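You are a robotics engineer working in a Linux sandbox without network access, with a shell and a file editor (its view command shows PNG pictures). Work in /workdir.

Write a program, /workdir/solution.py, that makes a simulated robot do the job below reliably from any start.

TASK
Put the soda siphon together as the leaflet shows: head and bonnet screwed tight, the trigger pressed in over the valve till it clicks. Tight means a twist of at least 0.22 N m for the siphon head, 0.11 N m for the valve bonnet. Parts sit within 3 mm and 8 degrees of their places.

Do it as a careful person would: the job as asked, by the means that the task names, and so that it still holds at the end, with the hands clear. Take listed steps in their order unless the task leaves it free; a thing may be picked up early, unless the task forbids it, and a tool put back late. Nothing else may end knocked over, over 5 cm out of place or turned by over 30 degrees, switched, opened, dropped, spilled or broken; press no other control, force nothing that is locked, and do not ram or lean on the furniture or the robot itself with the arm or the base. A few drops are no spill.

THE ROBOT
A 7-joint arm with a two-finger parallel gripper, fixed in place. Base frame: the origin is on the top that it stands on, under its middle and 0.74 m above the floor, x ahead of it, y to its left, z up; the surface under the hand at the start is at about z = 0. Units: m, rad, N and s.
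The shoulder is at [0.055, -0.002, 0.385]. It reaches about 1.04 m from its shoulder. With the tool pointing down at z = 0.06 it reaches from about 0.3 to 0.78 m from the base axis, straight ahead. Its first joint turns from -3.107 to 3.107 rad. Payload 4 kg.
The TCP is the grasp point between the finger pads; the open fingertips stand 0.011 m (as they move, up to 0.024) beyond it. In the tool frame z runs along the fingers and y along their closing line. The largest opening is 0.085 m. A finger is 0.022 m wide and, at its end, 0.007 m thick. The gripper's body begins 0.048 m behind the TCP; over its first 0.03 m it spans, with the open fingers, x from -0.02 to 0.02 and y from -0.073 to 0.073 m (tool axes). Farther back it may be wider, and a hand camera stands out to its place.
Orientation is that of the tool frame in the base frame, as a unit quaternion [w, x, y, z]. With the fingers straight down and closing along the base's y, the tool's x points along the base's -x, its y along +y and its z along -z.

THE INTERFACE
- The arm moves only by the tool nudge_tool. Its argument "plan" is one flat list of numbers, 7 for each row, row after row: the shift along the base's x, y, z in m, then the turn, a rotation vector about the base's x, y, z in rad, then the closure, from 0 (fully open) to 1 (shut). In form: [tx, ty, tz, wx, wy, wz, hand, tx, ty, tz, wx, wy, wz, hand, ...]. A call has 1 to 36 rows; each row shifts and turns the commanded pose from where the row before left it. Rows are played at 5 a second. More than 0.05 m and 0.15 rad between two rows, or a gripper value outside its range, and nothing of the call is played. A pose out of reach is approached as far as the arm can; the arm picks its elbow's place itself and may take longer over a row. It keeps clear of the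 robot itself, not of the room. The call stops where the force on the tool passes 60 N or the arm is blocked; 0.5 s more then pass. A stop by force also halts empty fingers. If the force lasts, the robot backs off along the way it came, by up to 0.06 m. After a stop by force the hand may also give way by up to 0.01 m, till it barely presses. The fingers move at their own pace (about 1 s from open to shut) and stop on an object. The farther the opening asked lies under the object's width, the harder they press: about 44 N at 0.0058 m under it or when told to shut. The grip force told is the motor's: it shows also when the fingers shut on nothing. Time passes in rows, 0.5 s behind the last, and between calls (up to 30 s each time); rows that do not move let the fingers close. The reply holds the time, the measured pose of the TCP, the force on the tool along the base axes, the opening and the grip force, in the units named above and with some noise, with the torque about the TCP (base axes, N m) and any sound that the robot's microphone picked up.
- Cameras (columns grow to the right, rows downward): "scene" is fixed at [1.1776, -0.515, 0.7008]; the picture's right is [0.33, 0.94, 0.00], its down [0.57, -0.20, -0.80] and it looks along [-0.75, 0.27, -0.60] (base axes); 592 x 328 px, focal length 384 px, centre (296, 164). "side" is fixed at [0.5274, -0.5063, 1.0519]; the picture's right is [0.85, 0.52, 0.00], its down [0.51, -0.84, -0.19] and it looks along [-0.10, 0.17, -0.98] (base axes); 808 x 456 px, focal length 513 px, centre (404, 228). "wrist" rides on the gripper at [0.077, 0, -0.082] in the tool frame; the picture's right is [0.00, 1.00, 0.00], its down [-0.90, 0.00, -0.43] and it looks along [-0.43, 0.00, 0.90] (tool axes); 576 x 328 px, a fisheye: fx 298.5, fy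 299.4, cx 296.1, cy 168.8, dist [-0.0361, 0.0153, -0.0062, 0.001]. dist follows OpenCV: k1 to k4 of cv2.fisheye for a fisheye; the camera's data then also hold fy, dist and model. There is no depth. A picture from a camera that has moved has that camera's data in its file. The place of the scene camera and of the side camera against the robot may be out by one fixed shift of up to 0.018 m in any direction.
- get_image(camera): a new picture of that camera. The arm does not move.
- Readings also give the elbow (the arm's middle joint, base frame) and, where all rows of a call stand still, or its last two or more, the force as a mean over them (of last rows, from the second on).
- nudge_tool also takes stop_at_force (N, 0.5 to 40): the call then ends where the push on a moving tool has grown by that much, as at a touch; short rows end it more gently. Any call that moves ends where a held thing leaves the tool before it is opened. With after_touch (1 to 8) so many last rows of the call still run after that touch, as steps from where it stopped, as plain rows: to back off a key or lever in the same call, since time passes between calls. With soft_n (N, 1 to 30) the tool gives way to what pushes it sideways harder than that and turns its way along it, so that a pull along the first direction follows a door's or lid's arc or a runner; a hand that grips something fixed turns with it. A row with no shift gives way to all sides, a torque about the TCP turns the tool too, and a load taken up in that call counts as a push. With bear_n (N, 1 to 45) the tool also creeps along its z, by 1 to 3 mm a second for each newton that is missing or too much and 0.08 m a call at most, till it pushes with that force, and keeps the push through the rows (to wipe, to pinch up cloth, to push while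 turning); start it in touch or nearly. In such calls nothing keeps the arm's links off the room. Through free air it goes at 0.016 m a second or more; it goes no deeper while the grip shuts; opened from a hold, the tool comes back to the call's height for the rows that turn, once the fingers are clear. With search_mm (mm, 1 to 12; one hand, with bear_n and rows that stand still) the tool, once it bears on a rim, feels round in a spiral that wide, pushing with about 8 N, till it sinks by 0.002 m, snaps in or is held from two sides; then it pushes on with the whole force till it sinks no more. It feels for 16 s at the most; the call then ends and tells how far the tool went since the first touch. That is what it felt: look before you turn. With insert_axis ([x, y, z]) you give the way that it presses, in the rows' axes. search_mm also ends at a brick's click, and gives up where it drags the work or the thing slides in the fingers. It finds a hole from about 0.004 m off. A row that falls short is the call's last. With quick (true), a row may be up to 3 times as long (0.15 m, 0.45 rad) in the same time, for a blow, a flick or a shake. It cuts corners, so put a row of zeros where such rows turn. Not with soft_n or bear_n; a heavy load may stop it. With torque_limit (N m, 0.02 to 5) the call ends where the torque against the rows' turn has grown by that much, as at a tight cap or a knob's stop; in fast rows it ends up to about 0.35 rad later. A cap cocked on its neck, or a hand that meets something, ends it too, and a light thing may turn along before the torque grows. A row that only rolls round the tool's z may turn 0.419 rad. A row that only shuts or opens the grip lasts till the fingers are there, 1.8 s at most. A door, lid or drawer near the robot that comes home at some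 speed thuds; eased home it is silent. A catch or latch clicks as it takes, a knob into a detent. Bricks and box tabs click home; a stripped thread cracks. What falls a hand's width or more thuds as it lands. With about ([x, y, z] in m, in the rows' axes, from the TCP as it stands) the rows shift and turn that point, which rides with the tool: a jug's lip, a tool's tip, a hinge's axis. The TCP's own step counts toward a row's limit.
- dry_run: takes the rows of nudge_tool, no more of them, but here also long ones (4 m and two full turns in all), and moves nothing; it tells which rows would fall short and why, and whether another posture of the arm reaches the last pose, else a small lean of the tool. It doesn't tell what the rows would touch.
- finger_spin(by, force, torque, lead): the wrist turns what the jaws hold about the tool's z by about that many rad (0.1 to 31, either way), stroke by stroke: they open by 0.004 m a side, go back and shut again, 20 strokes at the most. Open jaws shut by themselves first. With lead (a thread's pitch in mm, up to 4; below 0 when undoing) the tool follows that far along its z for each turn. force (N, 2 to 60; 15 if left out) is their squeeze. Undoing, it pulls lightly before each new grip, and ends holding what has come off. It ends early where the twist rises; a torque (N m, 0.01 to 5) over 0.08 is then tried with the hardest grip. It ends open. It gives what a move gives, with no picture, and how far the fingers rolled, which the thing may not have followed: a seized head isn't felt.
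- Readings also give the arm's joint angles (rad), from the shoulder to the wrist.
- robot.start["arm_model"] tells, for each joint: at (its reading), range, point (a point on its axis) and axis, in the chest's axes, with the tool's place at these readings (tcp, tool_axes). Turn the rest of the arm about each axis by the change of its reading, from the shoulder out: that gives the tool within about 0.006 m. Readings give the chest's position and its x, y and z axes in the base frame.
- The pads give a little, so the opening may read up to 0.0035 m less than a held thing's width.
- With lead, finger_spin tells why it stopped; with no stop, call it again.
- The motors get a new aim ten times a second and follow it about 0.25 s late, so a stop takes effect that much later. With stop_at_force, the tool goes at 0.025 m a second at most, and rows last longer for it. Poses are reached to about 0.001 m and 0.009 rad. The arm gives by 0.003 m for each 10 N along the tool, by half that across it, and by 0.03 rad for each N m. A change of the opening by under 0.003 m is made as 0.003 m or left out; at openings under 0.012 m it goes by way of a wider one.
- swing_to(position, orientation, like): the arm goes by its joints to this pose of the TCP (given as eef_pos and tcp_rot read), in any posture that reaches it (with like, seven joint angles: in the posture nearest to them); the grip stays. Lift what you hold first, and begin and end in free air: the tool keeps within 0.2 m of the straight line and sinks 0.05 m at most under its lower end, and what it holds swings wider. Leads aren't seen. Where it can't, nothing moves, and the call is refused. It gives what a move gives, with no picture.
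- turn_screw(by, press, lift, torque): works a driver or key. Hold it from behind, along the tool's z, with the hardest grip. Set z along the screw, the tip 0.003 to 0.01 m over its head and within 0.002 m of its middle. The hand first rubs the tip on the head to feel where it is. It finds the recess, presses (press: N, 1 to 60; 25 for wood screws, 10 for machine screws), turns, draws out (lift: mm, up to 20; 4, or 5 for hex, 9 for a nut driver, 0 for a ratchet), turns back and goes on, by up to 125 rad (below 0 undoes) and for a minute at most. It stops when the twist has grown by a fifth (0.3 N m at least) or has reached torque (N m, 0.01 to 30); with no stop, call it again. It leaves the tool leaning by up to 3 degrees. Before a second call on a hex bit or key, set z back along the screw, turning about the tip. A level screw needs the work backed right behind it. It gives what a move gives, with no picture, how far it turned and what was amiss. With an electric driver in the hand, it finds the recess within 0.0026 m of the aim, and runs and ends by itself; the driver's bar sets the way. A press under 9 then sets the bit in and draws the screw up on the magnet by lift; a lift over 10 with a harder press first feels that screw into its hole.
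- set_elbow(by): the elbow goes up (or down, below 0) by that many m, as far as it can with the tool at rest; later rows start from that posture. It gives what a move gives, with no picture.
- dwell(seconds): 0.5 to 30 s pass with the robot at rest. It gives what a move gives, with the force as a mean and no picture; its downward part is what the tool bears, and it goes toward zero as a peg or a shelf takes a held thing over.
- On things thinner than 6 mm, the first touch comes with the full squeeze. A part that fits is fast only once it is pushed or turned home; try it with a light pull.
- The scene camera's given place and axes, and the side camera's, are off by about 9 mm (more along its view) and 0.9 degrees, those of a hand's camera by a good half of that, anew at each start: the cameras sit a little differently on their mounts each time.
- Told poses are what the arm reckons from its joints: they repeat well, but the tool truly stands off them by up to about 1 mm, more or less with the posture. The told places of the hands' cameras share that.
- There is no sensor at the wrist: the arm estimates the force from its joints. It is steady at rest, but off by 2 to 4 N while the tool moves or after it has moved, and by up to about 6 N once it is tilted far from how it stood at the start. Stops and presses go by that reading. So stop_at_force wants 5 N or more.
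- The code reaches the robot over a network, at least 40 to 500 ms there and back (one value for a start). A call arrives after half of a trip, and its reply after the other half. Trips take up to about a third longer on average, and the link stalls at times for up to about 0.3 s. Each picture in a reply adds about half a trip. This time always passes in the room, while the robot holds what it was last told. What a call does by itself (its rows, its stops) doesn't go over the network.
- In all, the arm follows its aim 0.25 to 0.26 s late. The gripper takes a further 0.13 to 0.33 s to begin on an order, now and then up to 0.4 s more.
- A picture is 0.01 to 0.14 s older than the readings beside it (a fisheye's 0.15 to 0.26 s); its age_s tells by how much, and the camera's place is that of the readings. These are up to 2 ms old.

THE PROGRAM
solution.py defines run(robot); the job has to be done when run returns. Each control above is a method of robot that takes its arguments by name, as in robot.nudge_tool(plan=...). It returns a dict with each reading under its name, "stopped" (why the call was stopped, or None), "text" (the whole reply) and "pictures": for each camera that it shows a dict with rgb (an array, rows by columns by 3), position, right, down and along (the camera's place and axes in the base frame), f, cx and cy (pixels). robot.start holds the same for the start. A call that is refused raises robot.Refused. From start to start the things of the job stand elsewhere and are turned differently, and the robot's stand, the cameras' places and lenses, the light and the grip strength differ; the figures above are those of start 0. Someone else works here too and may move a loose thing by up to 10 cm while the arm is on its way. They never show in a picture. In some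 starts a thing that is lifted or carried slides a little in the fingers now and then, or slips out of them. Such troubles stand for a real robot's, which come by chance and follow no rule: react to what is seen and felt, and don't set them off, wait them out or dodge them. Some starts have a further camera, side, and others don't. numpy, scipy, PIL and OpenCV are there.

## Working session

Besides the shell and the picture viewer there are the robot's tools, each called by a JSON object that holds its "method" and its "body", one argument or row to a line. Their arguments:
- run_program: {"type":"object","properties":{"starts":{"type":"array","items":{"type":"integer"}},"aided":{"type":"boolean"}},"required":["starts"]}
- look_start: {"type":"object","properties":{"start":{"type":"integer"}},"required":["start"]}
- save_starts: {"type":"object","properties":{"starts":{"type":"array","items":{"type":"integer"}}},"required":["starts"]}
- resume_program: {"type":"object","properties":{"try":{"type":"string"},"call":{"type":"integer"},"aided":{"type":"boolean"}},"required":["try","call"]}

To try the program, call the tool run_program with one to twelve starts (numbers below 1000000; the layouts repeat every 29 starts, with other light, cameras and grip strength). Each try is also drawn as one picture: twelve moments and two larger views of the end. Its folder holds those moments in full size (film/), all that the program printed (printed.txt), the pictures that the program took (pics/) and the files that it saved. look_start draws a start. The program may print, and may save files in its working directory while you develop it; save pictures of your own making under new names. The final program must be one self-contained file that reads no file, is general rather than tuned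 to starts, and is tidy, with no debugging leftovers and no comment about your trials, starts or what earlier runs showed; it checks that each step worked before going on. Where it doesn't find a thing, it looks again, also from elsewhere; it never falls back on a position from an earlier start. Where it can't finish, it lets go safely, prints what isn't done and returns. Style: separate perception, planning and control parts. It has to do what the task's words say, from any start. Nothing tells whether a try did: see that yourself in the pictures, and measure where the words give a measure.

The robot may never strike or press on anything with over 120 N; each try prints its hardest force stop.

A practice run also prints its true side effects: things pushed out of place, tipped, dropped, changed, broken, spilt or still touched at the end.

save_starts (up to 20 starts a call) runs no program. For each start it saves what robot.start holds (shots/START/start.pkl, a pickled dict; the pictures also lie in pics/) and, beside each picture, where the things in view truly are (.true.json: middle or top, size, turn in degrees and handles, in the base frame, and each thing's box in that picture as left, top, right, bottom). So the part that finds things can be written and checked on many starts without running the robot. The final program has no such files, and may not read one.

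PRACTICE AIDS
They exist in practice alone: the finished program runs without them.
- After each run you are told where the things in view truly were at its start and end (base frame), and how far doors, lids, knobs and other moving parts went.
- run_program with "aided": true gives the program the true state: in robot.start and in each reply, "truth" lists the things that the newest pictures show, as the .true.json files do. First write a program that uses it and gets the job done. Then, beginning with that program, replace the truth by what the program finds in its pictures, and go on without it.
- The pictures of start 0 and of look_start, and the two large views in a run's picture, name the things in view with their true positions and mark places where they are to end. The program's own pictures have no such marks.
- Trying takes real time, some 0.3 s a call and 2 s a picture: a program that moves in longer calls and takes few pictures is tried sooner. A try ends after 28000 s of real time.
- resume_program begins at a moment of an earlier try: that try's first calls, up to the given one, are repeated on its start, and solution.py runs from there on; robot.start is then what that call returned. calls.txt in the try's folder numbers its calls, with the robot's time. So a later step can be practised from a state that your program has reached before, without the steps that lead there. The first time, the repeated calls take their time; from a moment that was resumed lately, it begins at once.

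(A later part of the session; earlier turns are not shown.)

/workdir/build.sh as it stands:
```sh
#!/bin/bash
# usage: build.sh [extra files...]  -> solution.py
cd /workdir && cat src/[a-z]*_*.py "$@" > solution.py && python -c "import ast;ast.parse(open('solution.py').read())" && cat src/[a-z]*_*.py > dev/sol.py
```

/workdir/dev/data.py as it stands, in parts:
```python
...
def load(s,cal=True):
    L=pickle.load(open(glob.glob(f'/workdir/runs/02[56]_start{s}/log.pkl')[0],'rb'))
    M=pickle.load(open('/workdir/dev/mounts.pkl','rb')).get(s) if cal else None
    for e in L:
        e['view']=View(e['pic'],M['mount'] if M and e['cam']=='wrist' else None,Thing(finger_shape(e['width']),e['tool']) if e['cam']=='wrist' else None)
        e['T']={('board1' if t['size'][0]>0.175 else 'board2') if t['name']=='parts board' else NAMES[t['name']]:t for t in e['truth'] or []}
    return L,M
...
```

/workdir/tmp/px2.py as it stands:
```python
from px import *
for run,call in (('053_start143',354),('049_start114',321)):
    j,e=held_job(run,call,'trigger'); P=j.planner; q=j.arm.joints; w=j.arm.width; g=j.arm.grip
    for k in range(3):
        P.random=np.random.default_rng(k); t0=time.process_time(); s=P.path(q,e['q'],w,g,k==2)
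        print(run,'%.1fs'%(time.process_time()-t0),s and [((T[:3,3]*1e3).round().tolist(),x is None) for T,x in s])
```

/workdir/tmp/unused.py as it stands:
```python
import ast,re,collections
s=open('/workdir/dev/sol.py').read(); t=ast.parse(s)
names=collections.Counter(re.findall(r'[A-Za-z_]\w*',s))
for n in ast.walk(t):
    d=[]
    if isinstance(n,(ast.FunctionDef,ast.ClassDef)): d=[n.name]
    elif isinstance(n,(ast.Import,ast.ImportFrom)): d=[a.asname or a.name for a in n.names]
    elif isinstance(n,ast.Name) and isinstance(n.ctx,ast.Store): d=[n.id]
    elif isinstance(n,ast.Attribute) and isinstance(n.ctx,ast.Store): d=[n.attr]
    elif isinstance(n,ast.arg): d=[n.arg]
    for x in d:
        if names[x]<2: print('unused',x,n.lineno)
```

```bash
cd /workdir && OMP_NUM_THREADS=1 python tmp/px2.py; cat > dev/probe.py <<'E'
def run(robot):
    s=robot.start; hand=1.0
    r=robot.nudge_tool(plan=[0,0,0,0,0,0,hand]*8)
    def tell(r):
        T={t['name']:t for t in robot.get_image(camera='scene')['truth']}
        print('tz',r['wrist_torque'][2],'q7',r['joint angles'][6],'w',r['width'],{n:(T[n]['yaw'],T[n]['centre'][2]) for n in ('siphon head','siphon bottle','valve bonnet') if n in T},r.get('heard'))
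    tell(r)
    for k in range(9):
        r=robot.nudge_tool(plan=[0,0,0,0,0,-0.015,hand]+[0,0,0,0,0,0,hand]*4); tell(r)
E
cp dev/probe.py solution.py
```

```text
053_start143 3.0s [([390.0, -135.0, 77.0], False), ([390.0, -135.0, 320.0], True), ([407.0, -277.0, 246.0], False), ([352.0, -397.0, 120.0], False), ([352.0, -397.0, 57.0], False)]
053_start143 2.9s [([390.0, -135.0, 77.0], False), ([390.0, -135.0, 320.0], True), ([407.0, -277.0, 246.0], False), ([352.0, -397.0, 120.0], False), ([352.0, -397.0, 57.0], False)]
053_start143 2.8s [([390.0, -135.0, 77.0], False), ([462.0, -20.0, 333.0], True), ([418.0, -146.0, 309.0], False), ([303.0, -362.0, 289.0], False), ([352.0, -397.0, 57.0], False)]
049_start114 1.9s [([369.0, -125.0, 99.0], False), ([369.0, -125.0, 170.0], False), ([335.0, -263.0, 145.0], False), ([301.0, -401.0, 120.0], False), ([301.0, -401.0, 59.0], False)]
049_start114 1.7s [([369.0, -125.0, 99.0], False), ([369.0, -125.0, 170.0], False), ([335.0, -263.0, 145.0], False), ([301.0, -401.0, 120.0], False), ([301.0, -401.0, 59.0], False)]
049_start114 1.7s [([369.0, -125.0, 99.0], False), ([398.0, -134.0, 181.0], False), ([353.0, -174.0, 254.0], False), ([304.0, -252.0, 221.0], False), ([305.0, -279.0, 231.0], False), ([301.0, -401.0, 59.0], False)]
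```

{"method": "resume_program", "body": {
  "try": "053_start138",
  "call": 172,
  "aided": true
}}

```text
start 138: the program ran to its end; ended at 417 s after 20 calls; force stops 0; side effects: sif head is still touched; picture: runs/054_start138/film.png
truly, at the start (base frame, m): dip tube middle [0.162, -0.311, 0.078], turned 22.0 degrees; neck seal middle [0.218, -0.289, 0.027], turned 22.0 degrees; valve stem middle [0.541, -0.262, 0.023], turned 127.0 degrees; valve spring middle [0.532, -0.101, 0.012], turned -135.0 degrees; siphon head middle [0.527, -0.345, 0.016], turned -164.0 degrees; valve bonnet middle [0.517, -0.195, 0.011], turned -14.0 degrees; siphon trigger middle [0.702, -0.362, 0.007], turned 89.0 degrees; parts board middle [0.218, -0.289, 0.036], turned 22.0 degrees; siphon bottle middle [0.4, -0.19, 0.078], turned 0.0 degrees
truly, at the end (base frame, m): dip tube middle [0.4, -0.19, 0.106], turned 53.0 degrees; neck seal middle [0.401, -0.19, 0.16], turned 46.0 degrees; valve stem middle [0.541, -0.262, 0.023], turned 127.0 degrees; valve spring middle [0.532, -0.101, 0.012], turned -135.0 degrees; siphon head middle [0.39, -0.186, 0.172], turned 157.0 degrees; valve bonnet middle [0.517, -0.195, 0.011], turned -14.0 degrees; siphon trigger middle [0.702, -0.362, 0.007], turned 89.0 degrees; siphon bottle middle [0.4, -0.19, 0.078], turned -1.0 degrees; parts board middle [0.218, -0.289, 0.036], turned 22.0 degrees; leaflet middle [0.415, 0.089, 0.133], turned 1.0 degrees; parts board middle [0.64, -0.15, 0.017], turned 0.0 degrees
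tz 0.15 q7 -1.203 w 0.0312 {'siphon head': (158.0, 0.172), 'siphon bottle': (-1.0, 0.078), 'valve bonnet': (-14.0, 0.011)} None
tz 0.31 q7 -1.208 w 0.0312 {'siphon head': (158.0, 0.172), 'siphon bottle': (-1.0, 0.078), 'valve bonnet': (-14.0, 0.011)} None
tz 0.35 q7 -1.222 w 0.0312 {'siphon head': (158.0, 0.172), 'siphon bottle': (-1.0, 0.078), 'valve bonnet': (-14.0, 0.011)} None
tz 0.37 q7 -1.237 w 0.0315 {'siphon head': (158.0, 0.172), 'siphon bottle': (-1.0, 0.078), 'valve bonnet': (-14.0, 0.011)} None
tz 0.38 q7 -1.251 w 0.0315 {'siphon head': (158.0, 0.172), 'siphon bottle': (-1.0, 0.078), 'valve bonnet': (-14.0, 0.011)} None
tz 0.31 q7 -1.262 w 0.0315 {'siphon head': (158.0, 0.172), 'siphon bottle': (-1.0, 0.078), 'valve bonnet': (-14.0, 0.011)} None
tz 0.37 q7 -1.278 w 0.0315 {'siphon head': (158.0, 0.172), 'siphon bottle': (-1.0, 0.078), 'valve bonnet': (-14.0, 0.011)} None
tz 0.47 q7 -1.288 w 0.0315 {'siphon head': (158.0, 0.172), 'siphon bottle': (-1.0, 0.078), 'valve bonnet': (-14.0, 0.011)} None
tz 0.43 q7 -1.309 w 0.0315 {'siphon head': (158.0, 0.172), 'siphon bottle': (-1.0, 0.078), 'valve bonnet': (-14.0, 0.011)} None
tz 0.37 q7 -1.318 w 0.0315 {'siphon head': (157.0, 0.172), 'siphon bottle': (-1.0, 0.078), 'valve bonnet': (-14.0, 0.011)} None
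```

{"method": "resume_program", "body": {
  "try": "053_start138",
  "call": 297,
  "aided": true
}}

```text
start 138: the program ran to its end; ended at 772 s after 20 calls; force stops 0; side effects: sif bonnet is still touched; picture: runs/055_start138/film.png
truly, at the start (base frame, m): dip tube middle [0.162, -0.311, 0.078], turned 22.0 degrees; neck seal middle [0.218, -0.289, 0.027], turned 22.0 degrees; valve stem middle [0.541, -0.262, 0.023], turned 127.0 degrees; valve spring middle [0.532, -0.101, 0.012], turned -135.0 degrees; siphon head middle [0.527, -0.345, 0.016], turned -164.0 degrees; valve bonnet middle [0.517, -0.195, 0.011], turned -14.0 degrees; siphon trigger middle [0.702, -0.362, 0.007], turned 89.0 degrees; parts board middle [0.218, -0.289, 0.036], turned 22.0 degrees; siphon bottle middle [0.4, -0.19, 0.078], turned 0.0 degrees
truly, at the end (base frame, m): valve stem middle [0.4, -0.19, 0.2], turned -61.0 degrees; valve spring middle [0.4, -0.19, 0.196], turned 64.0 degrees; siphon head middle [0.39, -0.185, 0.172], turned 155.0 degrees; valve bonnet middle [0.4, -0.19, 0.203], turned 115.0 degrees; siphon trigger middle [0.702, -0.362, 0.007], turned 89.0 degrees; siphon bottle middle [0.4, -0.19, 0.078], turned -1.0 degrees; parts board middle [0.218, -0.289, 0.036], turned 22.0 degrees; leaflet middle [0.415, 0.089, 0.133], turned 1.0 degrees; parts board middle [0.64, -0.15, 0.017], turned 0.0 degrees
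tz 0.12 q7 -1.173 w 0.0321 {'siphon head': (158.0, 0.172), 'siphon bottle': (1.0, 0.078), 'valve bonnet': (119.0, 0.203)} None
tz 0.27 q7 -1.178 w 0.0321 {'siphon head': (158.0, 0.172), 'siphon bottle': (1.0, 0.078), 'valve bonnet': (118.0, 0.203)} None
tz 0.21 q7 -1.192 w 0.0321 {'siphon head': (157.0, 0.172), 'siphon bottle': (0.0, 0.078), 'valve bonnet': (118.0, 0.203)} None
tz 0.1 q7 -1.206 w 0.0321 {'siphon head': (156.0, 0.172), 'siphon bottle': (-1.0, 0.078), 'valve bonnet': (117.0, 0.203)} None
tz 0.24 q7 -1.216 w 0.0321 {'siphon head': (156.0, 0.172), 'siphon bottle': (-1.0, 0.078), 'valve bonnet': (116.0, 0.203)} None
tz 0.3 q7 -1.234 w 0.0321 {'siphon head': (156.0, 0.172), 'siphon bottle': (-1.0, 0.078), 'valve bonnet': (116.0, 0.203)} None
tz 0.28 q7 -1.244 w 0.0321 {'siphon head': (155.0, 0.172), 'siphon bottle': (-1.0, 0.078), 'valve bonnet': (116.0, 0.203)} None
tz 0.2 q7 -1.25 w 0.0321 {'siphon head': (155.0, 0.172), 'siphon bottle': (-1.0, 0.078), 'valve bonnet': (116.0, 0.203)} None
tz 0.21 q7 -1.264 w 0.0321 {'siphon head': (155.0, 0.172), 'siphon bottle': (-1.0, 0.078), 'valve bonnet': (116.0, 0.203)} None
tz 0.27 q7 -1.278 w 0.0321 {'siphon head': (155.0, 0.172), 'siphon bottle': (-1.0, 0.078), 'valve bonnet': (115.0, 0.203)} None
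```

```bash
cd /workdir && ./build.sh; python - <<'E'
import glob,pickle,numpy as np
for f in sorted(glob.glob('/workdir/runs/05[13]_*/log.pkl')):
    L=pickle.load(open(f,'rb')); out=[]; last=None
    for e in L:
        T=e['T']
        if 'head' in T and 'bottle' in T and T['head']['centre'][2]>.16 and e['tag'].startswith('inspect'):
            v=(T['head']['yaw'],T['bottle']['yaw'],T['head']['centre'][2])
            if v!=last: out.append('%s %d/%d'%(e['tag'][8:12],v[0],(v[1]+22)%45-22)+('' if v[2]==.172 else ' z%.3f'%v[2]))
            last=v
    print(f.split('/')[3],'; '.join(out))
E
ls runs | head -30; grep -l "torque" runs/0[012]*/printed.txt | head -20
```

```text
051_start131 head 127/0 z0.178; head 158/-1; bonn 151/-1; trig 152/-1
051_start132 head 82/0 z0.178; head 127/-1; bonn 127/0; bonn 121/-1
051_start133 head 142/0 z0.178; head 157/-1; bonn 157/0; bonn 149/-1; trig 149/0
051_start135 head -128/0 z0.178; head -141/-1; bonn -147/1
053_start138 head 142/0 z0.178; head 158/-1; bonn 158/1
053_start139 head 142/0 z0.178; head 173/0; bonn 170/-1; trig 170/0
053_start140 head 172/0 z0.178; head 159/0; bonn 156/-1; trig 157/-1
053_start141 head 67/0 z0.178; head 48/-1; bonn 46/-1
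053_start142 head 127/0 z0.178; head 160/0; bonn 151/-1
053_start143 head 127/0 z0.178; head 158/-1; bonn 154/-1
053_start144 head 90/0 z0.178; head 112/0; bonn 109/0; trig 110/0
053_start145 head 158/0 z0.178; head 159/-1; bonn 151/-1
053_start146 head 142/0 z0.178; head 172/-1; bonn 170/1
053_start147 head 82/0 z0.178; head 112/-1; bonn 108/0
053_start148 head 37/0 z0.178; head 19/-1; bonn 19/0; bonn 16/-1
053_start149 head 127/0 z0.178; head 156/-1; bonn 157/0; bonn 154/1; trig 154/0
003_start0
004_start0
005_start8
006_start8
007_start8
008_start8
009_start8
010_start8
011_start8
012_start8
013_start8
014_start8
015_start8
016_start8
017_start8
018_start8
019_start8
020_start8
021_start8
022_start8
023_start8
024_start8
025_start0
025_start3
026_start1
026_start12
026_start14
026_start16
026_start19
026_start2
runs/003_start0/printed.txt
runs/005_start8/printed.txt
runs/006_start8/printed.txt
runs/010_start8/printed.txt
runs/013_start8/printed.txt
runs/015_start8/printed.txt
runs/017_start8/printed.txt
runs/027_start8/printed.txt
```

```bash
cd /workdir && for r in 005 006 007 008 009 010 011 012 013 014 015 016 017 018 019; do echo "== $r"; grep -v "^truly\|^start" runs/${r}_start8/printed.txt | cut -c1-170 | tail -14; done | head -170
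```

```text
== 005
tcp_rot: [0.0, 0.975, -0.223, 0.001]
contact_force: [0.0, 0.0, -0.6]
wrist_torque: [-0.36, 0.01, 0.1]
width: 0.0269
grip_force: 8.6
joint angles: [-0.515, 0.691, -0.021, 1.614, 0.017, 0.834, 0.038]
elbow: [0.291, -0.1371, 0.7091]
joints allow a turn ab
in {'stopped': "stopped in row 8: the force on the tool changed by as much as was asked; the commanded pose now lies on the row's line, as far along as the tool got", 'cl
   T dip tube [[0.5, -0.24, 0.107], 19.0, 0, [0.041, 0.173]]
   T neck seal [[0.5, -0.24, 0.169], -27.0, 18, [0.163, 0.176]]
 {'stopped': None, 'clock': 189.0, 'eef_pos': [0.5006, -0.2401, 0.1891], 'contact_force': [-0.4, 0.6, -0.1], 'wrist_torque': [-0.33, 0.04, 0.1], 'width': 0.0456, 'grip_fo
   T dip tube [[0.5, -0.24, 0.106], 19.0, 0, [0.04, 0.172]]
   T neck seal [[0.5, -0.24, 0.169], -27.0, 18, [0.162, 0.176]]
== 006
   T neck seal [[0.501, -0.24, 0.16], -27.0, 0, [0.158, 0.163]]
swing [-0.0003 -0.0006  0.0006] [-1.033, 1.253, -0.047, 0.435, -0.298, 1.881, 2.065] [-1.02  1.25  0.    0.44 -0.34  1.88  2.07] 223.9
at 229.2 [0.455, -0.3957, 0.0297] [0.5, -0.8, 0.1] [-0.26, 0.15, 0.16] 0.0566 0.1 []
grip 231.4 [0.4548, -0.3966, 0.0305] [0.3, -0.3, 2.1] [-0.19, 0.26, 0.14] 0.0417 38.3 []
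   T siphon head [[0.458, -0.41, 0.016], -24.0, 100, [-0.022, 0.054]]
err [ 0.0001 -0.0003 -0.0839] stopped in row 5: the held thing left the tool; the commanded pose is now the me
swing [-0.0001 -0.0001 -0.0004] [-1.14, 0.731, 0.009, 1.918, -1.318, 1.314, -0.501] [-1.14  0.73  0.    1.92 -1.32  1.31 -0.51] 243.0
 243.0 [0.4901, -0.2457, 0.3147] [1.6, 0.0, -0.9] [-0.44, -0.14, 0.26] 0.0 31.2 []
   T siphon head [[0.495, -0.365, 0.016], -43.0, 100, [-0.023, 0.055]]
   T siphon head [[0.495, -0.365, 0.016], -43.0, 100, [-0.023, 0.055]]
set 249.0 [0.4906, -0.2454, 0.1895] [0.8, -1.2, 0.0] [-0.37, -0.36, 0.14] 0.0 31.6 ['stopped in row 5: force; ']
   T siphon head [[0.495, -0.365, 0.016], -43.0, 100, [-0.023, 0.055]]
   T neck seal [[0.501, -0.24, 0.16], -27.0, 0, [0.158, 0.163]]
   T dip tube [[0.5, -0.24, 0.106], 19.0, 0, [0.04, 0.172]]
== 007
swing [-0.0003  0.0005 -0.0004] [-1.009, 1.019, -0.024, 0.963, -0.433, 1.48, 1.871] [-1.    1.02  0.    0.96 -0.45  1.49  1.88] 259.3
at 265.2 [0.4988, -0.3504, 0.0301] [0.3, -0.9, -1.3] [-0.14, 0.02, -0.05] 0.0558 0.0 []
grip 267.5 [0.499, -0.3504, 0.0304] [1.2, 0.9, 0.2] [-0.16, -0.01, -0.01] 0.0421 38.5 []
   T siphon head [[0.489, -0.376, 0.016], -37.0, 100, [-0.022, 0.054]]
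lift 271.8 [0.4987, -0.3493, 0.2791] [-0.3, -0.5, -2.7] [-0.13, -0.14, 0.03] 0.0417 37.2 []
swing [ 0.0001 -0.     -0.0004] [-1.127, 0.733, 0.017, 1.915, -1.321, 1.318, -0.508] [-1.14  0.73  0.    1.92 -1.32  1.31 -0.51] 281.9
 281.9 [0.492, -0.2447, 0.314] [1.7, 0.0, -1.8] [-0.4, -0.05, 0.11] 0.0417 37.1 []
   T siphon head [[0.494, -0.229, 0.242], 115.0, 4, [0.21, 0.274]]
   T siphon head [[0.494, -0.229, 0.223], 115.0, 4, [0.19, 0.255]]
set 289.9 [0.4926, -0.2444, 0.1544] [3.7, -0.3, -0.5] [-0.49, -0.09, 0.3] 0.0417 36.4 []
   T siphon head [[0.495, -0.229, 0.183], 115.0, 3, [0.15, 0.215]]
   T neck seal [[0.501, -0.24, 0.161], -27.0, 0, [0.158, 0.163]]
   T dip tube [[0.5, -0.24, 0.106], 19.0, 0, [0.04, 0.172]]
== 008
open 288.2 [0.4918, -0.2452, 0.1887] [2.3, -0.8, -1.0] [-0.4, -0.14, 0.2] 0.0566 0.0 []
   T siphon head [[1.152, -0.05, -0.711], 118.0, 0, [-0.74, -0.682]]
   T siphon head None
swing [0.0001 0.0003 0.0001] [-0.476, 0.52, 0.042, 1.442, -0.024, 1.176, -0.614] [-0.5   0.52  0.    1.44 -0.    1.18 -0.63] 297.8
   T siphon head None
Traceback (most recent call last):
  File "solution.py", line 9, in run
    a.go(B+[0,0,0.25],g=G(0.042)); T=tr(a,'siphon head'); z0=T['siphon head']['centre'][2]-0.029
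                                                             ~^^^^^^^^^^^^^^^
KeyError: 'siphon head'
== 009
   T siphon head [[0.495, -0.23, 0.178], 116.0, 0, [0.149, 0.207]]
[-0.492  0.661  0.017  1.6   -0.019  0.878 -0.595]
turn 120.5 [0.5, -0.2401, 0.2067] [-0.8, 3.0, 5.4] [-0.53, 0.29, 0.2] 0.032 38.6 []
   T siphon head [[0.501, -0.229, 0.178], 86.0, 0, [0.149, 0.207]]
turn 122.7 [0.5, -0.2401, 0.2065] [-1.0, 1.4, 4.9] [-0.24, 0.2, 0.06] 0.032 39.0 []
   T siphon head [[0.506, -0.23, 0.177], 56.0, 0, [0.148, 0.206]]
turn 124.9 [0.5, -0.2402, 0.2063] [-1.1, 0.0, 4.8] [-0.08, 0.19, 0.11] 0.032 38.8 []
   T siphon head [[0.51, -0.235, 0.177], 26.0, 0, [0.148, 0.206]]
turn 127.0 [0.5, -0.2402, 0.206] [-1.5, 1.7, 6.9] [-0.21, 0.23, 0.2] 0.032 38.3 []
   T siphon head [[0.511, -0.241, 0.177], -4.0, 0, [0.148, 0.206]]
turn 129.2 [0.5001, -0.2402, 0.206] [-1.8, 2.1, 7.9] [-0.25, 0.22, 0.07] 0.032 38.3 []
   T siphon head [[0.51, -0.246, 0.177], -34.0, 0, [0.148, 0.206]]
turn 131.4 [0.5001, -0.2403, 0.2057] [-1.3, 1.5, 5.5] [-0.39, 0.18, 0.14] 0.032 38.7 []
   T siphon head [[0.505, -0.25, 0.177], -63.0, 0, [0.148, 0.206]]
== 010
turn 236.9 [0.5004, -0.24, 0.1959] [0.0, 0.7, 4.8] [-0.14, -0.01, 0.05] 0.032 38.7 []
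turn 239.3 [0.5005, -0.2403, 0.1955] [0.9, 1.0, 5.9] [-0.07, 0.24, 0.02] 0.032 38.6 []
turn 241.6 [0.5002, -0.2405, 0.1952] [1.1, 0.9, 7.1] [-0.1, 0.36, -0.02] 0.032 38.8 []
   T siphon head [[0.495, -0.23, 0.172], 118.0, 0, [0.143, 0.201]]
err [-0.0013  0.0007 -0.0034] None
err [-0.0008  0.0004 -0.0034] None
err [-0.0012  0.0003 -0.0032] None
err [-0.0007  0.0004 -0.0036] None
grip 256.5 [0.4999, -0.2402, 0.1953] [-0.1, 2.1, 4.6] [-0.21, 0.09, -0.02] 0.032 38.6 []
turn 257.8 [0.5, -0.2406, 0.1953] [0.4, 1.0, -0.7] [-0.35, 0.32, -0.05] 0.0312 38.8 ['stopped in row 4: the torque grew by the amount asked; the commanded pose is now the
   T siphon head [[0.495, -0.23, 0.172], 115.0, 0, [0.143, 0.201]]
 260.2 [0.5, -0.2406, 0.1953] [0.6, 0.8, -0.9] [-0.36, 0.31, -0.03] 0.0312 38.4 []
 261.9 [0.5, -0.2406, 0.1953] [0.5, 0.9, -1.4] [-0.35, 0.27, -0.04] 0.0421 0.1 []
   T siphon head [[0.495, -0.23, 0.172], 115.0, 0, [0.143, 0.201]]
== 011
   fine [ 0.7 -0.7  0.4]
   fine [-0.6  0.4  0.1]
   fine [ 0.2 -0.3 -0.2]
   fine [ 0.3 -0.1 -0.7]
grip 361.6 [0.6085, -0.1936, 0.0295] [0.3, 1.6, -0.8] [-0.37, 0.19, -0.15] 0.032 23.3 []
lift 365.0 [0.608, -0.1935, 0.2999] [1.3, 0.1, -2.9] [0.0, 0.17, -0.15] 0.032 23.1 []
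   fine [0.  0.2 0.8]
   fine [-0.2  0.3 -0.6]
   fine [-0.1  0.3 -0.4]
   fine [ 0.  -0.7  0.3]
in 378.2 [0.5006, -0.2411, 0.2249] [0.5, -0.9, -0.2] [-0.16, 0.16, -0.03] 0.032 23.7 ['stopped in row 21: force; ']
   T valve stem [[0.5, -0.24, 0.2], -1.0, 0, [0.177, 0.223]]
   T valve spring [[0.53, -0.364, 0.006], 158.0, 90, [-0.002, 0.014]]
   T valve bonnet [[0.5, -0.24, 0.206], -95.0, 0, [0.195, 0.217]]
== 012
grip 321.1 [0.6757, -0.3772, 0.0359] [0.2, 0.6, -0.8] [-0.25, 0.27, -0.05] 0.0125 15.9 []
lift 323.4 [0.6759, -0.3771, 0.1498] [1.0, 1.1, -1.0] [-0.31, 0.06, 0.01] 0.0125 19.3 []
   T valve stem [[0.5, -0.24, 0.2], -1.0, 0, [0.177, 0.223]]
   T valve spring [[0.499, -0.241, 0.276], 66.0, 0, [0.264, 0.288]]
above 330.4 [0.4983, -0.2406, 0.2683] [-0.1, 0.7, 0.3] [-0.15, 0.14, 0.15] 0.0125 18.9 []
   T valve stem [[0.5, -0.24, 0.2], -1.0, 0, [0.177, 0.223]]
   T valve spring [[0.499, -0.241, 0.245], 66.0, 0, [0.233, 0.257]]
in 336.3 [0.4989, -0.2404, 0.2265] [0.2, 0.7, 0.2] [-0.14, 0.0, -0.03] 0.0125 18.5 []
   T valve stem [[0.5, -0.24, 0.2], -1.0, 0, [0.177, 0.223]]
   T valve spring [[0.499, -0.24, 0.203], 66.0, 0, [0.191, 0.215]]
== 013
   T valve spring [[0.444, -0.24, 0.199], 63.0, 19, [0.185, 0.213]]
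   T valve bonnet [[0.604, -0.172, 0.016], 13.0, 90, [-0.006, 0.039]]
spin 363.4 [0.5056, -0.2401, 0.1681] [1.5, -0.6, -0.5] [-0.2, 0.09, -0.26] 0.0 27.7 ['fingers rolled: 0.0', 'strokes: 0', 'stopped: the jaws are shut, and hold nothing']
{'stopped': 'the jaws are shut, and hold nothing', 'clock': 363.4, 'eef_pos': [0.5056, -0.2401, 0.1681], 'tcp_rot': [0.003, 0.853, -0.522, -0.006], 'contact_force': [1.5,
   T valve stem [[0.452, -0.24, 0.204], -8.0, 16, [0.18, 0.228]]
   T valve spring [[0.453, -0.24, 0.2], 62.0, 16, [0.186, 0.214]]
   T valve bonnet [[0.604, -0.172, 0.016], 13.0, 90, [-0.006, 0.039]]
   T siphon head [[0.456, -0.229, 0.176], 110.0, 14, [0.138, 0.213]]
spin 366.2 [0.5056, -0.2402, 0.1681] [1.6, -0.3, -0.3] [-0.21, 0.11, -0.27] 0.0 27.8 ['fingers rolled: 0.0', 'strokes: 0', 'stopped: the jaws are shut, and hold nothing']
{'stopped': 'the jaws are shut, and hold nothing', 'clock': 366.2, 'eef_pos': [0.5056, -0.2402, 0.1681], 'tcp_rot': [0.003, 0.853, -0.522, -0.006], 'contact_force': [1.6,
   T valve stem None
   T valve spring [[0.453, -0.24, 0.2], 62.0, 16, [0.186, 0.214]]
   T valve bonnet [[0.604, -0.172, 0.016], 13.0, 90, [-0.006, 0.039]]
   T siphon head [[0.456, -0.229, 0.176], 110.0, 14, [0.138, 0.213]]
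== 014
in 364.9 [0.4992, -0.24, 0.2243] [1.2, 1.2, 0.6] [-0.27, 0.13, 0.12] 0.032 23.7 ['stopped in row 21: force; ']
   T valve stem [[0.5, -0.24, 0.2], -12.0, 0, [0.177, 0.223]]
   T valve spring [[0.5, -0.241, 0.196], 60.0, 0, [0.184, 0.208]]
   T valve bonnet [[0.499, -0.24, 0.206], -94.0, 0, [0.195, 0.217]]
spin 401.0 [0.4998, -0.2405, 0.2232] [0.7, 0.4, 0.5] [-0.29, 0.17, -0.04] 0.048 0.1 ['fingers rolled: 7.994', 'strokes: 4']
   T valve stem [[0.5, -0.241, 0.2], -12.0, 0, [0.177, 0.223]]
   T valve spring None
   T valve bonnet [[0.5, -0.24, 0.205], 167.0, 0, [0.194, 0.216]]
   T siphon head [[0.495, -0.23, 0.172], 115.0, 0, [0.143, 0.201]]
spin 447.5 [0.5, -0.2411, 0.2215] [0.9, 0.1, -0.7] [-0.28, 0.12, -0.07] 0.048 0.1 ['fingers rolled: 7.994', 'strokes: 4']
   T valve stem [[0.5, -0.241, 0.2], -12.0, 0, [0.177, 0.223]]
   T valve spring None
   T valve bonnet [[0.5, -0.24, 0.203], 68.0, 0, [0.192, 0.214]]
   T siphon head [[0.495, -0.23, 0.172], 115.0, 0, [0.143, 0.201]]
== 015
   T valve stem [[0.5, -0.241, 0.2], -22.0, 0, [0.177, 0.223]]
   T valve bonnet [[0.5, -0.24, 0.203], -102.0, 0, [0.192, 0.214]]
   T siphon head [[0.497, -0.23, 0.172], 105.0, 0, [0.143, 0.201]]
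   T siphon bottle [[0.5, -0.24, 0.078], -1.0, 0, [0.0, 0.155]]
spin 489.1 [0.4996, -0.2403, 0.2205] [1.2, 1.1, -0.7] [-0.38, 0.15, -0.1] 0.048 0.1 ['fingers rolled: 0.0', 'strokes: 2', 'stopped: the twist at the wrist rose to the tor
   T valve stem [[0.5, -0.241, 0.2], -25.0, 0, [0.177, 0.223]]
   T valve bonnet [[0.5, -0.24, 0.203], -104.0, 0, [0.192, 0.214]]
   T siphon head [[0.497, -0.229, 0.172], 102.0, 0, [0.143, 0.201]]
   T siphon bottle [[0.5, -0.24, 0.078], -1.0, 0, [0.0, 0.155]]
spin 502.2 [0.4996, -0.2404, 0.2205] [0.7, 0.6, -0.2] [-0.31, 0.19, -0.16] 0.048 0.1 ['fingers rolled: 0.035', 'strokes: 2', 'stopped: the twist at the wrist rose to the 
   T valve stem [[0.5, -0.241, 0.2], -27.0, 0, [0.177, 0.223]]
   T valve bonnet [[0.5, -0.24, 0.203], -106.0, 0, [0.192, 0.214]]
   T siphon head [[0.498, -0.229, 0.172], 100.0, 0, [0.143, 0.201]]
   T siphon bottle [[0.5, -0.24, 0.078], -1.0, 0, [0.0, 0.155]]
== 016
8 -98.8 101.0 -1.0 0 [-0.41, 0.22, 0.38] 0.0312 -0.894 None []
9 -104.1 101.0 -1.0 0 [-0.33, 0.25, 0.24] 0.0316 -0.972 None []
10 -109.6 101.0 -1.0 0 [-0.26, 0.3, 0.11] 0.032 -1.049 None []
11 -114.1 101.0 -1.0 0 [-0.29, 0.17, 0.57] 0.032 -1.114 None []
12 -118.5 98.0 -1.0 0 [-0.04, 0.12, 0.85] 0.032 -1.175 None []
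13 -123.0 95.0 -1.0 0 [-0.43, 0.12, 1.32] 0.0324 -1.241 None []
14 -127.5 90.0 -1.0 0 [0.31, 0.0, 1.63] 0.0324 -1.304 None []
15 -132.1 86.0 -1.0 0 [0.19, -0.14, 1.95] 0.0328 -1.375 None []
16 -136.8 82.0 -1.0 0 [0.06, -0.11, 2.45] 0.0331 -1.442 None []
```

```bash
cd /workdir && cp -r src bak/src_056 && ./build.sh && awk 'length>120' src/*.py; python tmp/unused.py; wc -l solution.py; cp solution.py bak/solution_056.py; python -c "import ast;ast.parse(open('solution.py').read())"; grep -n -i -E "open\(|pickle|np\.load|imread|imwrite|truth|start [0-9]|trial|debug" solution.py
```

```text
unused run 2635
2642 solution.py
1320:    def in_the_open(self, q, width, grip):
1371:        first, last = (self.in_the_open(q, width, grip) for q in (start, goal))
```

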